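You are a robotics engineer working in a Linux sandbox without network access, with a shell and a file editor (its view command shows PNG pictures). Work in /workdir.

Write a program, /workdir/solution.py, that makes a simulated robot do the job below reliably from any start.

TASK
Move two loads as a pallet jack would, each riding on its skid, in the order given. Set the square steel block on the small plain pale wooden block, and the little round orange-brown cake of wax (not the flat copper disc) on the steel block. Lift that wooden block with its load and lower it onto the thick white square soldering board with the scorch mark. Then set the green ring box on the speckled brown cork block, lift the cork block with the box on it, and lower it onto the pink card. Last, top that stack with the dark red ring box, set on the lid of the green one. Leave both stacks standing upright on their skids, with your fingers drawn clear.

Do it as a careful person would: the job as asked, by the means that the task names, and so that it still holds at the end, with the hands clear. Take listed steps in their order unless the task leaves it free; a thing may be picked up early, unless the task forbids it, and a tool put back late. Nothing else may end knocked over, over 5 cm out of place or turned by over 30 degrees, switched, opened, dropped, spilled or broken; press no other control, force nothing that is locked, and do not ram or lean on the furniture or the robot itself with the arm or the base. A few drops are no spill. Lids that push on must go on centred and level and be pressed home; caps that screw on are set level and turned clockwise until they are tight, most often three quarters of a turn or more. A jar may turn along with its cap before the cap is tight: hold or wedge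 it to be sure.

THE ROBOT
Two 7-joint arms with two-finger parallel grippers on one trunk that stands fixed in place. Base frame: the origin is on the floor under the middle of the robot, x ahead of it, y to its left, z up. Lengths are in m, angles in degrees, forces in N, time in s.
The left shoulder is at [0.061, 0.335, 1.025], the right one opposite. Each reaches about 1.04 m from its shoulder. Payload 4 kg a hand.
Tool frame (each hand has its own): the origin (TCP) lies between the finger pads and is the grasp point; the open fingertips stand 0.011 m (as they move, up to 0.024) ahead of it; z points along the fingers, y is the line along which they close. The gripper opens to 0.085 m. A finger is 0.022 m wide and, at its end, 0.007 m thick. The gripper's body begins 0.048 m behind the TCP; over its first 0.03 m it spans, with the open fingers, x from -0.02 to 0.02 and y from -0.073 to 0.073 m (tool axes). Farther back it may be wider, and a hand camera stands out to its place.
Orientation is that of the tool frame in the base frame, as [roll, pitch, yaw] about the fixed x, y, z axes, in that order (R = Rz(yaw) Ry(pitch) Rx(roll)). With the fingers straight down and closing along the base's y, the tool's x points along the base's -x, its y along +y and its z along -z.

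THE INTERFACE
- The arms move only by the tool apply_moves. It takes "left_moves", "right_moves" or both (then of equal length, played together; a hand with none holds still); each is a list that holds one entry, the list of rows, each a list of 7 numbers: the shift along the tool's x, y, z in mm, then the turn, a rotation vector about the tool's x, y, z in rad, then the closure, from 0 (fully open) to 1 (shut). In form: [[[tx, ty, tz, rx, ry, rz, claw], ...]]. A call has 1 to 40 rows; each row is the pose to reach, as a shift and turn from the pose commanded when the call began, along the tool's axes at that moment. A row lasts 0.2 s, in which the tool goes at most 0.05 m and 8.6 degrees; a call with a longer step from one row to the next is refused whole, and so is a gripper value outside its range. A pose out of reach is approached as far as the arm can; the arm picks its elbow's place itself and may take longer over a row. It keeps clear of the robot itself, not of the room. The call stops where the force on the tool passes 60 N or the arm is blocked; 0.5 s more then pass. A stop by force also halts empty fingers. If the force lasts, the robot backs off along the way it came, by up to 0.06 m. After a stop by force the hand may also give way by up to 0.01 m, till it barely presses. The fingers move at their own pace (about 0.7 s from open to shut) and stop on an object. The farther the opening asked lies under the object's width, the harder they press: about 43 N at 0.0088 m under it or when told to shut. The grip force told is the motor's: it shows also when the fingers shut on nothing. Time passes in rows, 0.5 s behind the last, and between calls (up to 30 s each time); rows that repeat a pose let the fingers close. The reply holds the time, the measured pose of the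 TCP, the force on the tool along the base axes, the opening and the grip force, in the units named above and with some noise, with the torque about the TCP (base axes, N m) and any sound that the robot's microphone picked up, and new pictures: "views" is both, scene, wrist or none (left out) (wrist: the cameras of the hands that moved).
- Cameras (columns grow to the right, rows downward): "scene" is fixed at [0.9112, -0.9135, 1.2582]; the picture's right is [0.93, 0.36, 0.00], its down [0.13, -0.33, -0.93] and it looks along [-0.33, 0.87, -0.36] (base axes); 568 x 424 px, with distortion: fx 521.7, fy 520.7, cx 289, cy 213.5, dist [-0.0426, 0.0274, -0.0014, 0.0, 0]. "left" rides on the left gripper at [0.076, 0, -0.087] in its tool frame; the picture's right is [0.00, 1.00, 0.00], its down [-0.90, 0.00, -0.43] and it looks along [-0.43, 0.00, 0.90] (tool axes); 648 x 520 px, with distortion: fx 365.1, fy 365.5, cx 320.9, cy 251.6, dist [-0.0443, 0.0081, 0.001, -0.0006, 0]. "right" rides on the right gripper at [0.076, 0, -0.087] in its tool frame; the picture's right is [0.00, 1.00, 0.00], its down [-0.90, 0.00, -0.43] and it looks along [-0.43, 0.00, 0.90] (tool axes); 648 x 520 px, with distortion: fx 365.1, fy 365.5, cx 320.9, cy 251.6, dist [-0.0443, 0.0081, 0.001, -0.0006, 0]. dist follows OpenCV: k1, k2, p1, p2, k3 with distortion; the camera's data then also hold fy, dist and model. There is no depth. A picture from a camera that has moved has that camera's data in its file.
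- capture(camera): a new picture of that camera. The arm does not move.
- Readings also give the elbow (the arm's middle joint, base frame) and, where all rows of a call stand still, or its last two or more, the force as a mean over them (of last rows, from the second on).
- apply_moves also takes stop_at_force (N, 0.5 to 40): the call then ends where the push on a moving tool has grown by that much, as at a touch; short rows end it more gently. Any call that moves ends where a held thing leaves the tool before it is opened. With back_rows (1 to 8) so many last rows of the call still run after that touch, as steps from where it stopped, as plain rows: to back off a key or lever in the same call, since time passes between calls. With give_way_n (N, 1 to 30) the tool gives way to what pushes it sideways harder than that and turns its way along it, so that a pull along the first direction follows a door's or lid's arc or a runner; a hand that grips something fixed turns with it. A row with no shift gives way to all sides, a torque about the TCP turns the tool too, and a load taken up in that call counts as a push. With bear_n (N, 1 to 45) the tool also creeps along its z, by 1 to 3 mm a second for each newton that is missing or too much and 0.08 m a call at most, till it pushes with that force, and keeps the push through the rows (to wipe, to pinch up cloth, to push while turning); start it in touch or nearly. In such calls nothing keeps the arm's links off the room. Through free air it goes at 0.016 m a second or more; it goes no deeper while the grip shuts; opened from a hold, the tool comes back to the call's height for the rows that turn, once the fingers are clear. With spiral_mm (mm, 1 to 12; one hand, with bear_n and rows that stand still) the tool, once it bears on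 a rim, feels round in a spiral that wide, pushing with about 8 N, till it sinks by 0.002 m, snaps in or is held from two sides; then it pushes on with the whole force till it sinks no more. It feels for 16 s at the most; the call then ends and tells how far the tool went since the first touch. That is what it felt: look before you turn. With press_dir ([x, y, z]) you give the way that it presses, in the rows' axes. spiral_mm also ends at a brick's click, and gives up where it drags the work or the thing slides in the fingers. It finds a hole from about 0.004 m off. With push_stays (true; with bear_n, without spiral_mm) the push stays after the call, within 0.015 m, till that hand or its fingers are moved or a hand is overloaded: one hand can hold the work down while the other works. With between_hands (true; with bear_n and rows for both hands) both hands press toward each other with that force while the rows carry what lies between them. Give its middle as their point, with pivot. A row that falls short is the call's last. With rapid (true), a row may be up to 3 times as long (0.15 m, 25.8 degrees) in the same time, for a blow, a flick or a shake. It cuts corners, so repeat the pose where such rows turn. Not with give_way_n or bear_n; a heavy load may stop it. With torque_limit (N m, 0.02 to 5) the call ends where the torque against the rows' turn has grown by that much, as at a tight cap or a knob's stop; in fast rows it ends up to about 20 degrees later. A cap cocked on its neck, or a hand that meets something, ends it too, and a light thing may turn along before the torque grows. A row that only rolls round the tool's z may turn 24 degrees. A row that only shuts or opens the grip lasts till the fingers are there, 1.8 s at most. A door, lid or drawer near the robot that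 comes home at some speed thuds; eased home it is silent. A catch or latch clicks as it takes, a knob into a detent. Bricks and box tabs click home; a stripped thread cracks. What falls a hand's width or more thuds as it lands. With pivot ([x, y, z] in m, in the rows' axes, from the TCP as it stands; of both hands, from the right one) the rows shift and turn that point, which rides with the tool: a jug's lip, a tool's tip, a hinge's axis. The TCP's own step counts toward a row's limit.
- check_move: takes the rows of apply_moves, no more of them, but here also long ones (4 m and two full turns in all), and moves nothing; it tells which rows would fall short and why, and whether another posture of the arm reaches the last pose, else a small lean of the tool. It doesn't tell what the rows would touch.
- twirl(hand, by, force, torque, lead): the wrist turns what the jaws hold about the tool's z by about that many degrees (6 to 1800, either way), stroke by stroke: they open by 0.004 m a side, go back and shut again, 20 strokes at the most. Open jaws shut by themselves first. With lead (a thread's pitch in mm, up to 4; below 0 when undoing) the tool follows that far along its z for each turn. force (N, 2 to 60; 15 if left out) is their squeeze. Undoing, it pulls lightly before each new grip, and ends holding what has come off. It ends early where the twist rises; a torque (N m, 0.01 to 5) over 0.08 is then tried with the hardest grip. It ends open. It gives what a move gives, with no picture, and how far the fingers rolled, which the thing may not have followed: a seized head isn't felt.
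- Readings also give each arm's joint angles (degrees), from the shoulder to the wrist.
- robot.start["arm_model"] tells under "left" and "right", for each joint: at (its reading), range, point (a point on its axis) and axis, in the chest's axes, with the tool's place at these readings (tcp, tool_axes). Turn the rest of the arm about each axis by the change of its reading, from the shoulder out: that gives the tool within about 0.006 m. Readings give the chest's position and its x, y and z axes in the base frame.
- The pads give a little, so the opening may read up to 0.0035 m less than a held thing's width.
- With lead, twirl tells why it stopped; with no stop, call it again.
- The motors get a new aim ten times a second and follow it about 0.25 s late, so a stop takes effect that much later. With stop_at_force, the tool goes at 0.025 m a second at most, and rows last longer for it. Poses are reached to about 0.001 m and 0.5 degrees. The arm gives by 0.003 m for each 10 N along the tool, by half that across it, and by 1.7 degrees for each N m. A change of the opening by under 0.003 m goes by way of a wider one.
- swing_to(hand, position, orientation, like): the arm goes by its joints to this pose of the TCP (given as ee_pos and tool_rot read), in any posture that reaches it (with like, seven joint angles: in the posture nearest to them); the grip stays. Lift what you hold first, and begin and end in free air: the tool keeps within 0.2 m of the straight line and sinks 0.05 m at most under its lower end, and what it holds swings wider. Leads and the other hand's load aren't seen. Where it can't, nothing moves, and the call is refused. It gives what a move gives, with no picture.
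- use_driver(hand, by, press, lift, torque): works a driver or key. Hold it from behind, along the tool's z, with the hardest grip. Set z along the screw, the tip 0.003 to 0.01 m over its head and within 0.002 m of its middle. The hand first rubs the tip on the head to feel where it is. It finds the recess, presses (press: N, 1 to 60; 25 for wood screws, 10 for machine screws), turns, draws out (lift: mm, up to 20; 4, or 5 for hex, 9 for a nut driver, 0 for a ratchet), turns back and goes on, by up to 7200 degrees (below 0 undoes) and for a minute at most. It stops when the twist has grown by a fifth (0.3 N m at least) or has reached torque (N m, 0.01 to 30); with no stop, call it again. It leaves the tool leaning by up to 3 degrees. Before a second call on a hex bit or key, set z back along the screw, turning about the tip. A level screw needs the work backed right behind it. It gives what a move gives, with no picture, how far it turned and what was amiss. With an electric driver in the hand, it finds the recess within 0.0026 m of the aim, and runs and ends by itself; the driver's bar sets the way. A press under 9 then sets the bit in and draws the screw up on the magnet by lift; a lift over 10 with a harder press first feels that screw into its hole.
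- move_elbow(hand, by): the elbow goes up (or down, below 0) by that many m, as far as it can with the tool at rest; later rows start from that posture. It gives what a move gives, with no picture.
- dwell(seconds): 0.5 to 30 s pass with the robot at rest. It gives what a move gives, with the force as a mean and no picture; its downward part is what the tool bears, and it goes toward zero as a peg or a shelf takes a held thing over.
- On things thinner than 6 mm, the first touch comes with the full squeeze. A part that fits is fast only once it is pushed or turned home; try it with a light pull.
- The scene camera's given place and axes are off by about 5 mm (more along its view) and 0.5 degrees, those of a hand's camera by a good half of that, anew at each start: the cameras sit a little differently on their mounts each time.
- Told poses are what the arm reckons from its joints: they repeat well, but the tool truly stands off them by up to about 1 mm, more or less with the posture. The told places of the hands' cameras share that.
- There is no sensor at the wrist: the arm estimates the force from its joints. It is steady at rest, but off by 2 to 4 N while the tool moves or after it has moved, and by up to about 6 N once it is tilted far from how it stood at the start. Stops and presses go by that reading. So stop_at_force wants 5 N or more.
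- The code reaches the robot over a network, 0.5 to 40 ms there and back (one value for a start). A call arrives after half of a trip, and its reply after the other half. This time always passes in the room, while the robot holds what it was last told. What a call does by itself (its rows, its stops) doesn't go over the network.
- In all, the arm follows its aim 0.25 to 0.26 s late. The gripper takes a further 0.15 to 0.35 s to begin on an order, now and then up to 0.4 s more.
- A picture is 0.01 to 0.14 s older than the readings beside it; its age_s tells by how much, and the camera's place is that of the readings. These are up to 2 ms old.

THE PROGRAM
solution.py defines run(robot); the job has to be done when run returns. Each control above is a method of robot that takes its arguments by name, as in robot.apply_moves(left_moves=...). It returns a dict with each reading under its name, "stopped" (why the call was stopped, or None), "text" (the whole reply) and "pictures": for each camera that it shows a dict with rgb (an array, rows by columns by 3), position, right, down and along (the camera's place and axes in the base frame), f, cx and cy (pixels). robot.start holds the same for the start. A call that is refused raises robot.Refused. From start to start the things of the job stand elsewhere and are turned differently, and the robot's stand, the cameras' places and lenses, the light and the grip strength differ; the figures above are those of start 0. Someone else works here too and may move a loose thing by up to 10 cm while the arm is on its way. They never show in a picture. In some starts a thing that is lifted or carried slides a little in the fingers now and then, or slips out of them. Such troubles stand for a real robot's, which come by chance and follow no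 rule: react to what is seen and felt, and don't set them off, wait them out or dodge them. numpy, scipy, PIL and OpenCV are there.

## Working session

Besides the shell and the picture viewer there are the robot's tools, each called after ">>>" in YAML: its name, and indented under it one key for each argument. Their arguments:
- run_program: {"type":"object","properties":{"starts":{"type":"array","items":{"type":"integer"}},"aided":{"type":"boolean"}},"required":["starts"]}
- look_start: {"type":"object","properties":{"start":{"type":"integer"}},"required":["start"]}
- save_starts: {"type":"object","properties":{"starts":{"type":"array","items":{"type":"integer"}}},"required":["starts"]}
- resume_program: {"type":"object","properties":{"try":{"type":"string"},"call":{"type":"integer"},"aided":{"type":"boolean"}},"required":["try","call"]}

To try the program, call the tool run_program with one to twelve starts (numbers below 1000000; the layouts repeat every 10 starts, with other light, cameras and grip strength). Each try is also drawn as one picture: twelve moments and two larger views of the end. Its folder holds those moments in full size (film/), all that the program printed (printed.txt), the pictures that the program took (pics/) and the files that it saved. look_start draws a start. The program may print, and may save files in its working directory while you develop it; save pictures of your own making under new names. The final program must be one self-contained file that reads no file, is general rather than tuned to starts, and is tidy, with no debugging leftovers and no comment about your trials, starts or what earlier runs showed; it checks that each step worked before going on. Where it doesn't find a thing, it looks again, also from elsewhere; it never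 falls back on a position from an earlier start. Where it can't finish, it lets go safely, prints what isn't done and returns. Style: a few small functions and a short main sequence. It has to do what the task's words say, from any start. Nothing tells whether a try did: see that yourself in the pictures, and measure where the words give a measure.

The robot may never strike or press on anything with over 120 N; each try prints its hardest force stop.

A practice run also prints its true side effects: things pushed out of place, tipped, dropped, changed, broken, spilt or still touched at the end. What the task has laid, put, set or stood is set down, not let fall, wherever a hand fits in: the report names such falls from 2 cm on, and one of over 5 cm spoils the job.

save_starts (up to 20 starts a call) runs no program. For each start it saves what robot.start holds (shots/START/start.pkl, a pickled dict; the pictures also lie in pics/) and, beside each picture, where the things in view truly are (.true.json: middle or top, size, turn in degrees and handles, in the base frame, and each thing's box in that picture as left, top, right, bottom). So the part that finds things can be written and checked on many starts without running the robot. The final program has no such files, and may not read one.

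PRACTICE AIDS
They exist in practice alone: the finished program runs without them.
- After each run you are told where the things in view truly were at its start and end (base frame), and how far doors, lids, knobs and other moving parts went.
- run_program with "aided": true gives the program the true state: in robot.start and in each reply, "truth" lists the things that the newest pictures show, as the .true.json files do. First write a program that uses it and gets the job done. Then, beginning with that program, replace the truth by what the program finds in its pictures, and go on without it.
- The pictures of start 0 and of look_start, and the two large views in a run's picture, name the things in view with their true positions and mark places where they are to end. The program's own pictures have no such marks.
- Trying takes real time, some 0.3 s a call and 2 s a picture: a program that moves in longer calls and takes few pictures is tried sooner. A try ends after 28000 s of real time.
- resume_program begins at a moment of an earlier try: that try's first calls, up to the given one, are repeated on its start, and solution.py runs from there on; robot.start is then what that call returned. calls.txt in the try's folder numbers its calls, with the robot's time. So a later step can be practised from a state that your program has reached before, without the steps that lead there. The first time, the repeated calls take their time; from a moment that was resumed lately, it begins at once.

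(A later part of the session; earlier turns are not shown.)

```bash
cd /workdir/runs; for r in 027_start403 029_start405; do echo == $r; grep "TROUBLE\|PLAN\|LOCATE\|found green\|found cork\|found lying\|found upt" $r/debug.txt | cut -c1-170 | awk 'NR>3' | head -60; done
```

```text
== 027_start403
 266.5 PLAN ['steel'] wood left 0.085 [ 0.65   0.474  0.875 11.88   5.   ] [  0.619   0.172   0.891 -91.859   5.   ]
 311.2 PLAN ['wax'] steel left 0.044 [ 0.773  0.331  0.883  0.    20.   ] [  0.615   0.174   0.918 -16.176  20.   ]
 344.9 PLAN ['wood', 'steel', 'wax'] board right 0.085 [ 0.616  0.172  0.876 -1.859 40.   ] [ 0.799 -0.063  0.891 -4.035 40.   ]
 344.9 PLAN ['cork'] None left 0.085 [  0.604   0.07    0.888 -85.     10.   ] [  0.642   0.063   0.888 -45.     10.   ]
 371.6 TROUBLE the cork has been set aside first
 398.6 LOCATE 22 2 s missing [] undone ['wood', 'green', 'cork', 'red']
 398.6    found green [ 0.715 -0.377  0.889 50.     0.     0.   ] q 0.51 err [2.  0.9 0. ] 1
 398.6    found cork [  0.643   0.064   0.883 135.      0.      0.   ] q 0.51 err [ 1.3  2.2 -2. ] 0
 398.6 PLAN ['wood', 'steel', 'wax'] board right 0.085 [ 0.616  0.17   0.876 -1.422 40.   ] [ 0.799 -0.063  0.891 -3.971 40.   ]
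 398.6 PLAN ['cork'] None left 0.085 [  0.642   0.065   0.888 -45.     10.   ] [  0.641   0.063   0.888 -30.     10.   ]
 425.0 TROUBLE the cork has been set aside first
 453.3 LOCATE 34 3 s missing [] undone ['wood', 'green', 'cork', 'red']
 453.3    found green [ 0.715 -0.377  0.889 50.     0.     0.   ] q 0.54 err [2.3 0.9 0. ] 1
 453.3    found cork [  0.644   0.064   0.883 150.099   0.      0.   ] q 0.60 err [ 1.4  2.5 -2. ] 0
 453.3 PLAN ['wood', 'steel', 'wax'] board right 0.085 [ 0.616  0.171  0.876 -1.75  40.   ] [ 0.799 -0.064  0.891 -4.099 40.   ]
 493.3 PLAN ['green'] cork right 0.074 [ 0.712 -0.38   0.885 50.    25.   ] [ 0.642  0.061  0.915 60.099 25.   ]
 535.5 PLAN ['cork', 'green'] card right 0.085 [  0.641   0.066   0.89  -29.901  30.   ] [ 0.708 -0.289  0.892  0.172 30.   ]
 553.1 TROUBLE the right hand did not arrive: stopped in row 14 (right hand): the held thing left the tool; the commanded pose is now the measured one
 580.3 LOCATE 55 44 s missing [] undone ['green', 'cork', 'red']
 580.3    found green [ 0.672 -0.113  0.889 80.465  0.     0.   ] q 0.31 err [-0.8  1.4 -3. ] -1 TILT 6
 580.3    found cork [  0.666  -0.042   0.892 166.36   -8.418  -2.928] q 0.73 err [-1.3  1.4  1.3] 0 TILT 8
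 580.3 PLAN ['green'] None left 0.074 [ 0.667 -0.112  0.885 -9.535 30.   ] [  0.653   0.144   0.885 -15.     30.   ]
 619.6 TROUBLE the fingers met something beside the green
 648.1 LOCATE 65 17 s missing [] undone ['green', 'cork', 'red']
 648.1    found green [ 0.672 -0.112  0.889 80.708  0.     0.   ] q 0.30 err [-0.9  1.7 -3. ] -0 TILT 6
 648.1    found cork [  0.665  -0.041   0.892 165.863  -8.418  -2.928] q 0.56 err [-1.5  1.2  1.3] -0 TILT 8
 648.1 PLAN ['green'] None right 0.074 [ 0.671 -0.117  0.885 80.708 30.   ] [ 0.654  0.139  0.885 45.    30.   ]
 700.7 TROUBLE the green has been set aside first
 730.0 LOCATE 77 3 s missing [] undone ['green', 'cork', 'red']
 730.0    found green [ 0.66   0.145  0.889 44.563  0.     0.   ] q 0.45 err [0.8 2.2 0. ] 1
 730.0    found cork [  0.666  -0.04    0.892 166.261  -8.418  -2.928] q 0.69 err [-0.9  1.5  1.3] 0 TILT 8
 730.0 PLAN ['cork'] None left 0.085 [  0.666  -0.041   0.889 -13.739  20.   ] [  0.638   0.009   0.889 -30.     20.   ]
 763.8 TROUBLE the cork has been set aside first
 791.1 LOCATE 89 2 s missing [] undone ['green', 'cork', 'red']
 791.1    found green [ 0.66   0.145  0.889 44.781  0.     0.   ] q 0.48 err [0.8 1.7 0. ] 1
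 791.1    found cork [  0.639   0.01    0.883 149.988   0.      0.   ] q 0.53 err [ 0.7  1.1 -2. ] -0
 791.1 PLAN ['green'] cork left 0.074 [  0.658   0.147   0.884 -45.219  15.   ] [  0.636   0.011   0.914 -30.012  15.   ]
 836.2 PLAN ['cork', 'green'] card right 0.085 [  0.636   0.011   0.889 -30.012  20.   ] [ 0.709 -0.289  0.891  0.086 20.   ]
 871.3 PLAN ['red'] green right 0.074 [  0.62   -0.514   0.884 -52.406  15.   ] [ 0.712 -0.287  0.952  0.086 15.   ]
 933.3 LOCATE 112 2 s missing [] undone []
 933.3    found green [ 0.715 -0.287  0.921 90.086  0.     0.   ] q 0.56 err [0.8 1.1 0. ] 0
 933.3    found cork [   0.714   -0.287    0.885 -179.616    0.       0.   ] q 0.54 err [0.9 1.7 0. ] 0
== 029_start405
 268.3 PLAN ['steel'] wood left 0.085 [  0.745   0.251   0.877 -37.437  20.   ] [  0.61    0.125   0.893 -77.266  20.   ]
 292.9 TROUBLE the steel is not in the fingers
 320.9 LOCATE 11 3 s missing [] undone ['steel', 'wax', 'wood', 'green', 'cork', 'red']
 320.9    found green [ 0.613 -0.333  0.889 18.469  0.     0.   ] q 0.67 err [-1.5  1.2  0. ] 0
 320.9    found cork [ 0.643  0.031  0.883 99.801  0.     0.   ] q 0.63 err [-0.5  2.4  0. ] -0
 320.9 PLAN ['steel'] wood left 0.085 [  0.743   0.251   0.877 -36.411  35.   ] [  0.609   0.126   0.893 -77.375  35.   ]
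 356.8 PLAN ['wax'] steel left 0.044 [  0.649   0.247   0.881 -15.      5.   ] [  0.609   0.123   0.916 -17.204   5.   ]
 383.4 PLAN ['wood', 'steel', 'wax'] board right 0.085 [ 0.607  0.122  0.876 12.625 35.   ] [ 0.796 -0.064  0.891 -4.035 35.   ]
 383.4 PLAN ['cork'] None left 0.085 [  0.642   0.033   0.889 -80.199  15.   ] [  0.621   0.011   0.889 -45.     15.   ]
 412.4 TROUBLE the cork has been set aside first
 441.0 LOCATE 33 3 s missing [] undone ['wood', 'green', 'cork', 'red']
 441.0    found green [ 0.612 -0.333  0.889 18.25   0.     0.   ] q 0.71 err [-1.9  1.4  0. ] 0
 441.0    found cork [  0.623   0.011   0.883 135.      0.      0.   ] q 0.64 err [-1.4  1.1  0. ] 0
 441.0 PLAN ['wood', 'steel', 'wax'] board right 0.085 [ 0.607  0.121  0.876 12.297 35.   ] [ 0.797 -0.064  0.891 -4.099 35.   ]
 441.0 PLAN ['cork'] None left 0.085 [  0.621   0.013   0.889 -45.     15.   ] [  0.621   0.011   0.889 -30.     15.   ]
 468.9 TROUBLE the cork has been set aside first
 496.9 LOCATE 45 3 s missing [] undone ['wood', 'green', 'cork', 'red']
 496.9    found green [ 0.612 -0.333  0.889 18.25   0.     0.   ] q 0.70 err [-1.7  1.1  0. ] 0
 496.9    found cork [  0.624   0.011   0.883 150.199   0.      0.   ] q 0.70 err [-0.5  0.9  0. ] 0
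 496.9 PLAN ['wood', 'steel', 'wax'] board right 0.085 [ 0.608  0.121  0.876 12.297 25.   ] [ 0.798 -0.064  0.891 -4.099 25.   ]
 515.6 TROUBLE the right hand did not arrive: stopped in row 9 (right hand): the held thing left the tool; the commanded pose is now the measured one
 544.0 LOCATE 56 3 s missing [] undone ['wood', 'green', 'cork', 'red']
 544.0    found green [ 0.613 -0.333  0.889 18.469  0.     0.   ] q 0.68 err [-1.5  1.2  0. ] 0
 544.0    found cork [  0.623   0.011   0.883 150.      0.      0.   ] q 0.64 err [-0.7  0.7  0. ] 0
 544.0 PLAN ['wood', 'steel', 'wax'] board right 0.085 [ 0.607  0.123  0.876 12.734 25.   ] [ 0.798 -0.064  0.891 -3.971 25.   ]
 584.3 PLAN ['green'] cork right 0.074 [ 0.61  -0.334  0.884 18.469 15.   ] [ 0.622  0.008  0.914 60.    15.   ]
 627.5 PLAN ['cork', 'green'] card right 0.085 [  0.621   0.012   0.889 -30.     20.   ] [ 0.763 -0.327  0.891 -3.622 20.   ]
 661.4 PLAN ['red'] green right 0.074 [ 0.567 -0.211  0.885 12.375 25.   ] [ 0.76  -0.324  0.953 -3.185 25.   ]
 722.6 LOCATE 84 7 s missing [] undone []
 722.6    found green [ 0.764 -0.324  0.921 87.034  0.     0.   ] q 0.48 err [-2.2  1.   0. ] 0
 722.6    found cork [  0.766  -0.324   0.885 177.671   0.      0.   ] q 0.69 err [-1.5  2.2  0. ] 1
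```

```bash
cd /workdir/dev && cat main.py
```

```text
"""Load two skids and move them like a pallet jack, guided by the hand cameras.

Lengths are in m and angles in degrees. A thing's place is the middle of its top face, its yaw and
its lean about the base's y and x; a hand's pose is the tool point, its heading and its forward tilt.
"""
import itertools

import cv2
import numpy as np
from scipy import ndimage, optimize
from scipy.spatial.transform import Rotation

STEPS = [("steel", "wood"), ("wax", "steel"), ("wood", "board"),
         ("green", "cork"), ("cork", "card"), ("red", "green")]
LOAD = {base: name for name, base in STEPS}
SKID = {"steel": "wood", "wax": "wood", "green": "cork"}
# Length, width, height; whatever rides comes before what carries it.
SIZE = {"wax": (0.02, 0.02, 0.014), "red": (0.05, 0.05, 0.036), "green": (0.05, 0.05, 0.036),
        "steel": (0.064, 0.064, 0.019), "cork": (0.11, 0.062, 0.03), "wood": (0.1, 0.07, 0.016),
        "card": (0.127, 0.076, 0.002), "board": (0.17, 0.15, 0.011), "slate": (0.33, 0.205, 0.004)}
THINGS, BOXES = list(SIZE), ("green", "red")
# After a fall a thing may lie on its side, with its top toward its x axis, or stand on its head.
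SIZE |= {"lying " + name: SIZE[name][::-1] for name in ("wax", *BOXES)}
SIZE |= {"upturned " + name: SIZE[name] for name in BOXES}
BEVEL = {"cork": 0.004, "green": 0.003, "red": 0.003, "wood": 0.002}
# Ranges of hue, saturation, value and grain, once a picture is balanced to the bench top's colour.
BENCH_RGB = np.array([208, 175, 101])
LOOKS = {"wax": ((30, 58), (0.4, 0.8), (0.25, 2), (0, 1)),
         "red": ((-35, 10), (0.36, 0.72), (0.08, 0.7), (0, 1)),
         "green": ((105, 200), (0.15, 0.7), (0.05, 0.75), (0, 1)),
         "steel": ((-90, 270), (0, 0.27), (0, 3), (0, 1)),
         "cork": ((18, 45), (0.25, 0.7), (0.3, 2), (0.014, 1)),
         "wood": ((28, 70), (0.18, 0.65), (0.25, 2), (0, 1)),
         "card": ((-65, 3), (0.1, 0.48), (0.45, 2), (0, 1)),
         "board": ((-90, 270), (0, 0.33), (0.5, 3), (0, 1)),
         "slate": ((-90, 270), (0, 0.3), (0.08, 0.6), (0, 1)),
         "bench": ((28, 70), (0.25, 0.9), (0.3, 2), (0, 1)),
         "glare": ((-90, 270), (0, 0.25), (0.8, 3), (0, 1))}
# Contrast of the fainter things' edges, and grades of a match.
CONTRAST = {"wax": 0.55, "cork": 0.6}
FAINT, GOOD, SURE = 0.1, 0.3, 0.4
# How far the fingertips reach below the thing's middle, and how far the jaws squeeze.
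GRIP = {"steel": (0.0065, 0.012), "wood": (0.005, 0.012), "cork": (0, 0.012),
        "wax": (0.004, 0.0025), "green": (0.01, 0.006), "red": (0.01, 0.006)}

BENCH = 0.853
CELL = 0.0025
GRID = np.dstack(np.meshgrid(np.arange(0.42, 1.02, CELL), np.arange(-0.68, 0.68, CELL), [BENCH]))
OPEN, REACH = 0.0853, 0.735
UP = np.array([0, 0, 1, 0, 0])
ATTEMPTS = 16


class Trouble(Exception):
    """A step did not go as planned."""


# Geometry

def wrap(angle, period=360):
    return (angle + period / 2) % period - period / 2


def kind(name):
    return name.split()[-1]


def symmetry(name):
    return 15 if name == "wax" else 90 if SIZE[name][0] == SIZE[name][1] else 180


def outline(name, n=16):
    """Points round the top face, n to a side, and their outward normals."""
    if name == "wax":
        a = np.arange(4 * n) * np.pi / (2 * n)
        normal = np.c_[np.cos(a), np.sin(a), 0 * a]
        return normal * SIZE[name] / 2, normal
    normal = np.repeat([[1, 0, 0], [0, 1, 0], [-1, 0, 0], [0, -1, 0]], n, axis=0)
    along = np.tile(np.linspace(-0.9, 0.9, n), 4)[:, None] * np.cross([0, 0, 1], normal)
    return (normal + along) * SIZE[name] / 2, normal


def rims(name):
    """The edges round a thing's two ends: points, tangents, and normals of the side and of the end."""
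    shape, order = ("wax", [2, 1, 0]) if name == "lying wax" else (name, [0, 1, 2])
    rim, out = (np.tile(v, (2, 1))[:, order] for v in outline(shape))
    end = np.repeat([[0, 0, 1], [0, 0, -1]], len(rim) // 2, axis=0)[:, order]
    points = rim + end * (SIZE[shape][2] / 2 - BEVEL.get(kind(name), 0)) - [0, 0, SIZE[name][2] / 2]
    return points, np.cross(end, out), out, end


def attitude(place):
    return Rotation.from_euler("zyx", np.asarray(place)[..., 3:], degrees=True)


def placed(points, place):
    """Points of a thing in the base frame, for one place or a list of them."""
    return points @ attitude(place).inv().as_matrix() + np.asarray(place)[..., None, :3]


def local(points, place):
    return attitude(place).inv().apply(points[..., :3] - place[:3])


def solid(name, place):
    rim = outline(name)[0]
    return placed(np.vstack([rim, rim - [0, 0, SIZE[name][2]]]), place)


def within(points, name, place, slack=0):
    """Whether all these points lie over or under the thing."""
    return (np.abs(local(points, place)[..., :2]) < np.array(SIZE[name][:2]) / 2 + slack).all()


def near(place, other):
    return other is not None and np.linalg.norm(place[:3] - other[:3]) < 0.006


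def cells(points):
    """Column and row of the bench map under each point."""
    index = np.round((points - GRID[0, 0])[:, :2] / CELL).astype(np.int32)
    return np.clip(index, 0, np.array(GRID.shape[1::-1], np.int32) - 1)


def widen(heights, reach):
    return cv2.dilate(heights, cv2.getStructuringElement(cv2.MORPH_ELLIPSE, (2 * round(reach / CELL) + 1,) * 2))


def headroom(points, heights):
    """How far the lowest of these points stays above a height map."""
    column, row = cells(points).T
    return (points[:, 2] - heights[row, column]).min()


def turn(pose):
    return Rotation.from_euler("xyz", [180, -pose[4], pose[3]], degrees=True)


def tip(width):
    """How far the fingertips stand ahead of the tool point."""
    return np.sqrt(0.0575 ** 2 - (width / 2 - 0.0057) ** 2) - 0.033


def hand_parts(width):
    """Corners of the pads, links, knuckles and palm in the tool frame."""
    y, z = width / 2, tip(width)
    prisms = [(0.011, [(y, z), (y + 0.01, z), (y + 0.014, z - 0.04), (y, z - 0.04)]),
              (0.014, [(y, z - 0.04), (y + 0.03, z - 0.042), (0.073, -0.09), (0.02, -0.09)]),
              (0.019, [(y - 0.002, z - 0.041), (y + 0.014, z - 0.041), (0.04, -0.09), (0.006, -0.07)]),
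              (0.015, [(0, -0.056), (0.03, -0.056), (0.04, -0.1), (0, -0.1)])]
    return [np.array([(x, side * a, b) for x in (-half, half) for a, b in quad])
            for half, quad in prisms for side in (1, -1)]


def hand_points(width):
    """Points on the fingers, the gripper's body, its camera and the wrist, in the tool frame."""
    y, z = width / 2, tip(width)
    boxes = [((-0.011, 0.011), (y, y + 0.012), (z - 0.036, z)),
             ((-0.014, 0.014), (y, y + 0.03), (z - 0.05, z - 0.035)),
             ((-0.02, 0.02), (0, 0.073), (-0.085, -0.05)),
             ((-0.06, 0.1), (0, 0.016), (-0.12, -0.075)),
             ((-0.05, -0.04), (0, 0.035), (-0.33, -0.12))]
    grids = [np.meshgrid(*[np.linspace(a, b, 2 + int((b - a) / 0.012)) for a, b in box]) for box in boxes]
    points = np.vstack([np.stack(grid, -1).reshape(-1, 3) for grid in grids])
    return np.vstack([points, points * [1, -1, 1]])


def climb(score, start, span, rounds=4, n=5):
    """Maximise a score on ever finer grids round a start."""
    best, span = np.array(start, float), np.array(span, float)
    grid = np.stack(np.meshgrid(*[np.linspace(-1, 1, n) if s else [0] for s in span]), -1)
    for _ in range(rounds):
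        tries = best + grid.reshape(-1, len(span)) * span
        best, span = tries[score(tries).argmax()], span / 2
    return best


# Seeing

class View:
    """A hand camera's picture as fields of shade, edge direction and colour."""

    def __init__(self, picture, pose, width, gains, mount=(0, 0, 0)):
        K = np.array([[picture["f"], 0, picture["cx"]], [0, picture["fy"], picture["cy"]], [0, 0, 1]])
        rgb = cv2.undistort(picture["rgb"], K, np.array(picture["dist"], float))
        scale = np.clip((picture["position"][2] - BENCH - 0.02) / 0.3, 0.4, 1)
        rgb = cv2.resize(rgb, None, fx=scale, fy=scale, interpolation=cv2.INTER_AREA) * np.float32(gains)
        shrink = [[scale, 0, (scale - 1) / 2], [0, scale, (scale - 1) / 2], [0, 0, 1]]
        self.matrix = shrink @ K @ [picture["right"], picture["down"], picture["along"]]
        self.pose, self.width = pose, width
        self.eye = picture["position"] + turn(pose).apply(mount)
        self.shade = np.log(rgb.mean(2) + 10)
        log = cv2.GaussianBlur(np.log(rgb + 40), None, 1.2)
        gx, gy = cv2.Sobel(log, -1, 1, 0, scale=1 / 8), cv2.Sobel(log, -1, 0, 1, scale=1 / 8)
        xx, yy, xy = (gx * gx).sum(2), (gy * gy).sum(2), (gx * gy).sum(2)
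        peak = cv2.dilate(xx + yy, np.ones((5, 5))) + 4 * np.median(xx + yy) + 0.008 ** 2
        self.edges = np.dstack([yy - xx, -2 * xy]) / peak[..., None]
        hue, sat, val = cv2.split(cv2.cvtColor(cv2.GaussianBlur(rgb, None, 1.5) / 255, cv2.COLOR_RGB2HSV))
        grain = cv2.blur(np.abs(log[..., 1] - cv2.GaussianBlur(log[..., 1], None, 4)), (9, 9))
        self.colours = np.dstack([(hue + 90) % 360 - 90, sat * val / np.maximum(val, 0.25), val, grain])

    def project(self, points):
        q = (points - self.eye) @ self.matrix.T
        return (q[..., :2] / np.maximum(q[..., 2:], 0.005)).astype(np.float32)

    def sample(self, image, points):
        return cv2.remap(image, self.project(points), None, cv2.INTER_LINEAR)

    def clear(self, solids=()):
        """Mask of the pixels that neither the hand nor these solids hide."""
        mask = np.ones(self.edges.shape[:2], np.float32)
        hand = [turn(self.pose).apply(part) + self.pose[:3] for part in hand_parts(self.width)]
        for corners in [*hand, *solids]:
            cv2.fillConvexPoly(mask, cv2.convexHull(self.project(corners).astype(np.int32)), 0)
        return cv2.erode(mask, np.ones((7, 7)), borderValue=0)

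    def like(self, name):
        return cv2.inRange(self.colours, *np.array(LOOKS[kind(name)], float).T).astype(np.float32) / 255

    def along(self, points, tangents, edges=None):
        """How well the picture's edges run along these tangents, from -1 to 1."""
        step = self.project(points + 0.002 * tangents) - self.project(points)
        angle = 2 * np.arctan2(step[..., 1], step[..., 0])
        edge = self.sample(self.edges if edges is None else edges, points)
        return edge[..., 0] * np.cos(angle) + edge[..., 1] * np.sin(angle)


def balance(pictures):
    """The channel gains that give the bench top its known colour."""
    rgb = np.vstack([picture["rgb"][::4, ::4] for picture in pictures])
    top = cv2.inRange(cv2.cvtColor(np.float32(rgb / 255), cv2.COLOR_RGB2HSV), (20, 0.35, 0.15), (70, 1, 1))
    return BENCH_RGB / np.median(np.vstack([BENCH_RGB, rgb[top > 0]]), axis=0)


def mount_error(views):
    """How far the camera sits off its told place, from where it sees its own finger pads."""
    ends = np.array([((-7, 0, -1.3), (7, 0, -1.3)), ((-10.6, 0, -6), (-10.6, 0, -30)),
                     ((11, 1.4, -6), (11, 1.4, -34)), ((11, 6.6, -6), (11, 6.6, -34)),
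                     ((11, 1, -4.2), (11, 6, -4.2)), ((11, 2, -38.6), (11, 6, -38.6))]) / 1000
    ends += [0, views[0].width / 2, tip(views[0].width)]
    a, b = np.vstack([ends, ends * [1, -1, 1]]).transpose(1, 0, 2)
    points, tangents = np.linspace(a, b, 8).reshape(-1, 3), np.tile(b - a, (8, 1))

    def score(errors):
        return sum(view.along((points - errors[:, None]) @ turn(view.pose).as_matrix().T + view.pose[:3],
                              turn(view.pose).apply(tangents)).mean(1) for view in views)

    return climb(score, climb(score, np.zeros(3), [0.009] * 3, 1, 23), [0.001] * 3)


class Fit:
    """Matches one thing's edges and colour to some views."""

    def __init__(self, name, views, covers=()):
        self.name, self.covers, self.round = name, covers, name == "wax"
        self.layers = [(view, view.clear(covers), view.like(name)) for view in views]

    def sides(self, places):
        """For each place and side, the summed edge match and how much of the side is in view."""
        points, *directions = (placed(v, places) for v in rims(self.name))
        tangent, out, end = (v - places[:, None, :3] for v in directions)
        total, seen = np.zeros((2, *points.shape[:2]))
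        for view, clear, _ in self.layers:
            if view.sample(clear, points[:1]).any():
                side, cap = ((normal * (view.eye - points)).sum(-1) > 0.01 for normal in (out, end))
                weight = np.where(side, 0.5, cap) * view.sample(clear, points)
                total += weight * view.along(points, tangent)
                seen += weight
        return [a.reshape(len(places), 2, 4, -1).sum(1).mean(2) for a in (total, seen)]

    def score(self, places, start, freedom=0.018):
        total, seen = self.sides(places)
        stray = (places - start) / [freedom, freedom, 0.1, 27, 130, 130]
        return total.sum(1) / (seen.sum(1) + 0.5) - (stray ** 2).sum(1)

    def quality(self, place, sides=3):
        """Grade of the match: enough sides must be in view, each with its edge, and the top have its colour."""
        total, seen = (a[0] for a in self.sides(place[None]))
        match = (total / (seen + 0.05))[seen > 0.12]
        if len(match) < sides:
            return 0
        rim, normal = outline(self.name)
        face = placed(np.vstack([0.3 * rim, 0.55 * rim, 0.75 * rim, 0.85 * rim, rim - 0.003 * normal]), place[None])
        right = sum(view.sample(clear * like, face).sum() for view, clear, like in self.layers)
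        shown = sum(view.sample(clear, face).sum() for view, clear, _ in self.layers)
        colour = min(1, (right + 2) / (shown + 2) / 0.7)
        return colour * (match.mean() + match.min()) / 2 / CONTRAST.get(kind(self.name), 1)

    def slide(self, start, reach=0.005):
        """The best place near this one at the same height."""
        twist = 0 if self.round else min(8, 70 * reach / SIZE[self.name][0])
        place = climb(lambda p: self.score(p, start), start, [reach, reach, 0, twist, 0, 0], 1, 9)
        return climb(lambda p: self.score(p, start), place, [0.002, 0.002, 0, twist / 2, 0, 0])

    def tumble(self, start):
        """The best place near this one at any height and lean."""
        span = np.array([0.012, 0.012, 0.015, 10, 30, 30])
        for _ in range(2):
            start = optimize.differential_evolution(
                lambda p: -self.score(p.T, start, 0.06), np.c_[start - span, start + span], x0=start, maxiter=40,
                popsize=20, tol=0, polish=False, vectorized=True, updating="deferred", seed=0).x
        return start

    def template(self, yaw):
        """Kernels for the two edge channels and for the wrong-colour channel of the top face."""
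        rim, normal = (placed(v, [0, 0, 0, yaw, 0, 0])[:, :2] for v in outline(self.name, 24))
        half = int(np.abs(rim).max() / CELL) + 2
        kernels = np.zeros((3, 2 * half + 1, 2 * half + 1), np.float32)
        column, row = np.round(rim / CELL + half).astype(int).T
        angle = 2 * np.arctan2(normal[:, 1], normal[:, 0])
< truncated lines 312-550 >
...ay = [self.pose, *poses]
        path = np.vstack([np.linspace(a, b, 4)[1:] for a, b in zip(way, way[1:])])
        return "short" not in self.robot.check_move(**self.rows(path))["text"]

    def aim_jaws(self, width):
        """Set the opening that the fingers take up during the next move."""
        self.claw = float(np.clip(1 - width / OPEN, 0, 1))

    def grip(self, width):
        self.aim_jaws(width)
        self.read(self.robot.apply_moves(**{self.side + "_moves": [[[0] * 6 + [self.claw]]]}), self.pose[3])

    def shot(self):
        return self.robot.capture(camera=self.side)["pictures"][self.side], self.pose, self.width

    def view(self):
        return View(*self.shot(), self.gains, self.mount)

    def touch_down(self, height):
        """Sink gently until something is felt at this height, or twice at some other."""
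        goal = height - 0.004
        for _ in range(12):
            low = np.r_[self.pose[:2], max(goal, BENCH + 0.01), self.pose[3:]]
            if not self.move(low, step=0.002, stop_at_force=7):
                goal -= 0.015
            elif abs(self.pose[2] - height) < 0.003 or not self.holding:
                return
            else:
                height = self.pose[2]
                self.move(self.pose + 0.005 * UP)

    def withdraw(self):
        """Set down anything still held, rise clear and wait at the side."""
        if self.holding:
            self.touch_down(self.pose[2])
            self.grip(self.width + 0.016)
        for _ in range(2):
            if self.pose[2] < BENCH + 0.15:
                self.move(np.r_[self.pose[:2], BENCH + 0.17, self.pose[3:]], step=0.025)
        self.aim_jaws(OPEN)
        rest = np.array([0.49, 0.42 * self.sign, 1.14, 0, 25])
        if np.linalg.norm(self.pose[:3] - rest[:3]) > 0.05:
            self.move(rest)

    def wrist(self, pose):
        """Where the wrist is at this pose, from the shoulder."""
        return pose[:3] - turn(pose).apply([0, 0, 0.31]) - [0.061, 0.335 * self.sign, 0.965]

    def strain(self, pose):
        """A cost for stretching or winding the arm to this pose."""
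        wrist = self.wrist(pose)
        reach, twist = np.linalg.norm(wrist), abs(pose[3] - np.degrees(np.arctan2(wrist[1], wrist[0])))
        if reach > REACH or twist > 150:
            return np.inf
        return 200 * max(reach - 0.62, 0) ** 2 + 100 * max(0.38 - reach, 0) ** 2 + (twist / 120) ** 2

    def lookout(self, pose):
        """A pose well above this one, drawn back as far as the arm's length demands."""
        high = pose + 0.13 * UP
        wrist = self.wrist(high)
        return high - np.r_[wrist * max(0, 1 - REACH / np.linalg.norm(wrist)), 0, 0]


def hold(width, depth, tilt):
    """The tool point's offset, in tool axes, from a spot that the pads cover and reach this far below."""
    end, lean = tip(width), np.radians(tilt)
    offset = [(0.011 - end) * np.sin(lean), 0, end * np.cos(lean) + 0.011 * abs(np.sin(lean)) - depth]
    return turn([0, 0, 0, 0, tilt]).inv().apply(offset)


def pose_at(spot, offset, heading, tilt):
    return np.r_[spot[:3] + turn([0, 0, 0, heading, tilt]).apply(offset), heading, tilt]


class Transfer:
    """A thing, with what rides on it, goes onto a base; given none, onto a free spot of the bench."""

    def __init__(self, bench, name, base, failed):
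        self.bench, self.name, self.base, self.toppled = bench, name, base, name != kind(name)
        self.size, (self.depth, self.squeeze) = SIZE[name], GRIP[kind(name)]
        self.stack = bench.stack(self.name)
        self.heights = bench.heights(self.stack)
        self.start = self.middle()
        halfway = (self.start + bench.places.get(dict(STEPS)[kind(name)], self.start)) / 2
        self.goal = bench.places[base] if base else bench.free_spot(self.heights, halfway)
        self.clear = (bench.places[self.stack[-1]][2] - self.start[2] + self.size[2] / 2 + 0.01) * UP
        self.tried = [old.pick for old in failed if np.linalg.norm(old.start[:3] - self.start[:3]) < 0.012]
        self.arm = self.gap = self.pick = self.drop = None

    def middle(self):
        """The place of the thing's middle; if it leans, as low as its support lets it be."""
        place, flat = self.bench.places[self.name], self.bench.settled(self.name)
        x, y, z = placed([0, 0, -self.size[2] / 2], place)[0]
        return np.r_[x, y, max(flat[2] - self.size[2] / 2, z - 0.014), place[3:]]

    def options(self, arm, gap, spot, offset, period, tilt, margins):
        """Costs and poses of the ways to have the fingers round the thing at a spot."""
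        points = hand_points(gap)
        for heading in wrap(spot[3] + np.arange(0, 360, period)):
            pose = pose_at(spot, offset, heading, tilt)
            if (cost := arm.strain(pose)) < np.inf:
                hand = turn(pose).apply(points) + pose[:3]
                sure, guessed = (sum(headroom(hand, heights) < 0.001 for heights in maps) for maps in margins)
                askew = abs(turn(pose).apply([0, 1, 0]) @ attitude(spot).apply([0, 0, 1]))
                yield cost + sure ** 2 / 6 + guessed ** 2 / 12 + 10 * askew, pose

    def ways(self):
        """Each way's cost, its tilt at the pick, the turn that it gives and the period of its headings."""
        ways = [(20 * self.toppled + (tilt / 35) ** 2, tilt, 0, symmetry(self.name)) for tilt in range(0, 56, 5)]
        if self.toppled:
            period = 360 if self.name.startswith("lying") and kind(self.name) in BOXES else symmetry(self.name)
            rolls = (70, 60, 50) if self.name.startswith("lying") else (75, 70)
            ways += [((70 - roll) / 10, 55 - roll, roll, period) for roll in rolls]
        return ways

    def plan(self, arms):
        """Choose hand, opening, tilt and headings: in easy reach, clear of other things, unlike failed tries."""
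        margins = [[widen(heights, k * CELL) for k in range(7)] for heights in (self.heights, self.bench.clutter)]
        plans = []
        for arm, spare, (effort, tilt, roll, period) in itertools.product(arms, (0.024, 0.013), self.ways()):
            gap, offset = min(OPEN, self.size[1] + spare), hold(self.size[1], self.depth, tilt)
            rise = (self.size[2] * np.cos(np.radians(roll)) + self.size[0] * np.sin(np.radians(roll))) / 2
            picks = self.options(arm, gap, self.start, offset, period, tilt, margins)
            drops = self.options(arm, gap, self.goal + [0, 0, rise, 0, 0, 0], offset,
                                 15 if self.base in (None, "board", "card") else period, tilt + roll, margins)
            for (first, pick), (second, drop) in itertools.product(picks, drops):
                cost = effort + first + second + 1.5 * (spare < 0.02) + ((drop[3] - pick[3]) / 150) ** 2
                cost += sum(np.abs((pick - old)[3:] / [30, 12]).max() < 1 for old in self.tried)
                cost += abs(wrap(drop[3] - self.goal[3], period)) / 10 if self.base else 0
                plans.append((cost, arm, gap, pick, drop))
        for _, arm, gap, pick, drop in sorted(plans, key=lambda plan: plan[0])[:60]:
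            if arm.reaches(arm.lookout(pick), pick, pick + self.clear, drop + self.clear, drop, arm.lookout(drop)):
                self.arm, self.gap, self.pick, self.drop = arm, gap, pick, drop
                return self
        raise Trouble(f"no hand can take the {self.name} to its place")

    def blocker(self):
        """One of the job's things that stands beside this one, just where the fingers have to come down."""
        bench, hand = self.bench, turn(self.pick).apply(hand_points(self.gap)) + self.pick[:3]
        for other in sorted(GRIP.keys() & bench.places.keys() - {*self.stack}):
            struck = headroom(hand, bench.heights(bench.places.keys() - {other})) < 0
            if struck and bench.grounded(other) and bench.grounded(self.name):
                return other
        return None

    def shows(self, view, names, least, update=False):
        """Whether a look finds these things in place; after two vain tries from one place, the survey is trusted."""
        grades = [self.bench.grade(name, view, update) for name in names]
        return (min if update else max)(grades) > least or len(self.tried) >= 2

    def confirm(self, names, least, update=False):
        if not self.shows(self.arm.view(), names, least, update):
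            raise Trouble(f"the {self.name} is not as it should be")

    def take(self):
        """Come down round the thing, seeing at each stage that it is still there, and grip it."""
        arm, (heading, tilt) = self.arm, self.pick[3:]
        arm.go(arm.lookout(self.pick))
        self.confirm(self.stack[1:] or self.stack, GOOD, update=True)
        middle = self.middle()
        heading += wrap(middle[3] - heading, symmetry(self.name))
        self.pick = pose_at(middle, hold(self.size[1], self.depth, tilt), heading, tilt)
        arm.aim_jaws(self.gap)
        arm.go(self.pick + self.clear)
        self.confirm(self.stack, FAINT)
        arm.move(self.pick, step=0.008, stop_at_force=10)
        if (early := arm.pose[2] - self.pick[2]) > 0.002:
            if middle[2] - self.depth + early > self.bench.places[self.name][2] - 0.007:
                raise Trouble(f"the fingers met something beside the {self.name}")
            self.pick, self.drop = (pose + (early + 0.002) * UP for pose in (self.pick, self.drop))
            arm.go(self.pick)
        self.confirm(self.stack, FAINT)
        arm.grip(self.size[1] - self.squeeze)
        self.check_hold()

    def check_hold(self):
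        if not self.arm.holding or abs(self.arm.width - self.size[1]) > 0.004:
            raise Trouble(f"the {self.name} is not in the fingers")

    def carry(self, start, end):
        """Carry the load from over one pose to over another, just clear of what lies between."""
        load = solid(self.name, self.bench.places[self.name])
        load = np.vstack([load, (load + self.bench.seat(self.name)[:3]) / 2])
        body = np.vstack([hand_points(self.arm.width), turn(start).inv().apply(load - start[:3])])
        ground = widen(np.maximum(self.heights, self.bench.clutter), 0.015).clip(BENCH + 0.012)
        path = np.linspace(start, end, 30)
        need = np.array([pose[2] + 0.02 - headroom(turn(pose).apply(body) + pose[:3], ground) for pose in path])
        along = np.linalg.norm((path - start) * [1, 1, 0, 0.001, 0.001], axis=1)
        path[:, 2] = (need - 0.7 * np.abs(along - along[:, None])).max(1)
        for poses, step in ((path[:1], 0.01), (path, 0.025)):
            self.arm.go(*poses, step=step)
            self.check_hold()
        self.bench.follow(self.stack, start, self.arm.pose)

    def deliver(self):
        """Bring the load onto its base and let go; if the base has gone, bring it back."""
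        arm, bench = self.arm, self.bench
        self.carry(self.pick, self.drop)
        over, view = arm.pose, arm.view()
        there = not self.base or bench.hidden(self.base, view) or self.shows(view, [self.base], FAINT)
        if not there or arm.move(self.drop + 0.018 * UP, step=0.008, stop_at_force=10):
            self.check_hold()
            self.carry(over, self.pick)
            raise Trouble(f"the way down is not as it should be for the {self.name}")
        arm.touch_down(self.drop[2])
        bench.follow(self.stack, over, self.drop)
        for name in self.stack:
            bench.places[name] = bench.settled(name)
        arm.grip(self.gap)
        arm.go(self.drop + self.clear, step=0.02)

    def check(self):
        """See from above that the load stands on its base."""
        arm, bench, name = self.arm, self.bench, self.name
        if not self.base:
            raise Trouble(f"the {name} has been set aside first")
        if name in BOXES:
            self.shut_lid()
        arm.aim_jaws(OPEN)
        arm.go(arm.lookout(self.drop))
        self.confirm(self.stack[1:] or self.stack, GOOD, update=True)
        if not all(bench.rests_on(*step) for step in STEPS if step[0] in self.stack):
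            raise Trouble(f"the {name} does not sit well on the {self.base}")

    def shut_lid(self):
        """Press a box's lid lightly: a grip can leave it ajar by less than a picture shows."""
        arm, narrow = self.arm, 0.01
        lid = pose_at(self.bench.places[self.name], hold(narrow, 0, self.drop[4]), *self.drop[3:])
        arm.go(lid + 0.04 * UP)
        arm.grip(narrow)
        arm.move(lid - 0.003 * UP, step=0.003, stop_at_force=7)
        arm.go(lid + 0.02 * UP)


def transfer_for(arms, bench, name, base, failed):
    """The transfer that does this step, or one that first rights its thing, grounds its skid or makes room."""
    seen, skid = {kind(other): other for other in bench.places}, SKID.get(name)
    for needed in (name, base, skid or base):
        if needed not in seen:
            raise Trouble(f"the {needed} is not to be seen")
    if skid and not bench.grounded(skid):
        in_the_way = within(bench.places[seen[name]], skid, bench.places[skid], SIZE[name][0] / 2 + 0.025)
        return Transfer(bench, seen[name] if in_the_way else skid, None, failed).plan(arms)
    step = Transfer(bench, seen[name], base if seen[name] == name else None, failed).plan(arms)
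    return Transfer(bench, blocker, None, failed).plan(arms) if (blocker := step.blocker()) else step


def survey(arms, bench, shift):
    """Picture the whole bench from above with both hands, calibrate their cameras and locate everything."""
    views = []
    for arm in arms:
        shots = []
        for x, y in ((0.49, 0.14), (0.66, 0.14), (0.66, 0.42), (0.49, 0.42)):
            arm.move(np.array([x + shift, (y + shift) * arm.sign, 1.14, 0, 25]))
            shots.append(arm.shot())
        arm.gains = balance([shot[0] for shot in shots])
        arm.mount = mount_error([View(*shot, arm.gains) for shot in shots])
        views += [View(*shot, arm.gains, arm.mount) for shot in shots]
    bench.locate(views)


def withdraw(arms):
    for arm in arms:
        arm.withdraw()


def undone(bench):
    return [step for step in STEPS if not bench.rests_on(*step)]


def run(robot):
    arms, bench, failed = [Arm(robot, "left"), Arm(robot, "right")], Bench(), []
    for attempt in range(ATTEMPTS):
        withdraw(arms)
        survey(arms, bench, (0, 0.025, -0.025)[attempt % 3])
        if not undone(bench):
            print("Both stacks stand in place.")
            return
        try:
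            for name, base in undone(bench):
                step = transfer_for(arms, bench, name, base, failed)
                failed.append(step)
                step.take()
                step.deliver()
                failed.pop()
                step.check()
                withdraw(arms)
        except (Trouble, robot.Refused) as trouble:
            print(f"Looking again: {trouble}.")
    withdraw(arms)
    print("Not done:", ", ".join(f"{name} onto {base}" for name, base in undone(bench)))
```

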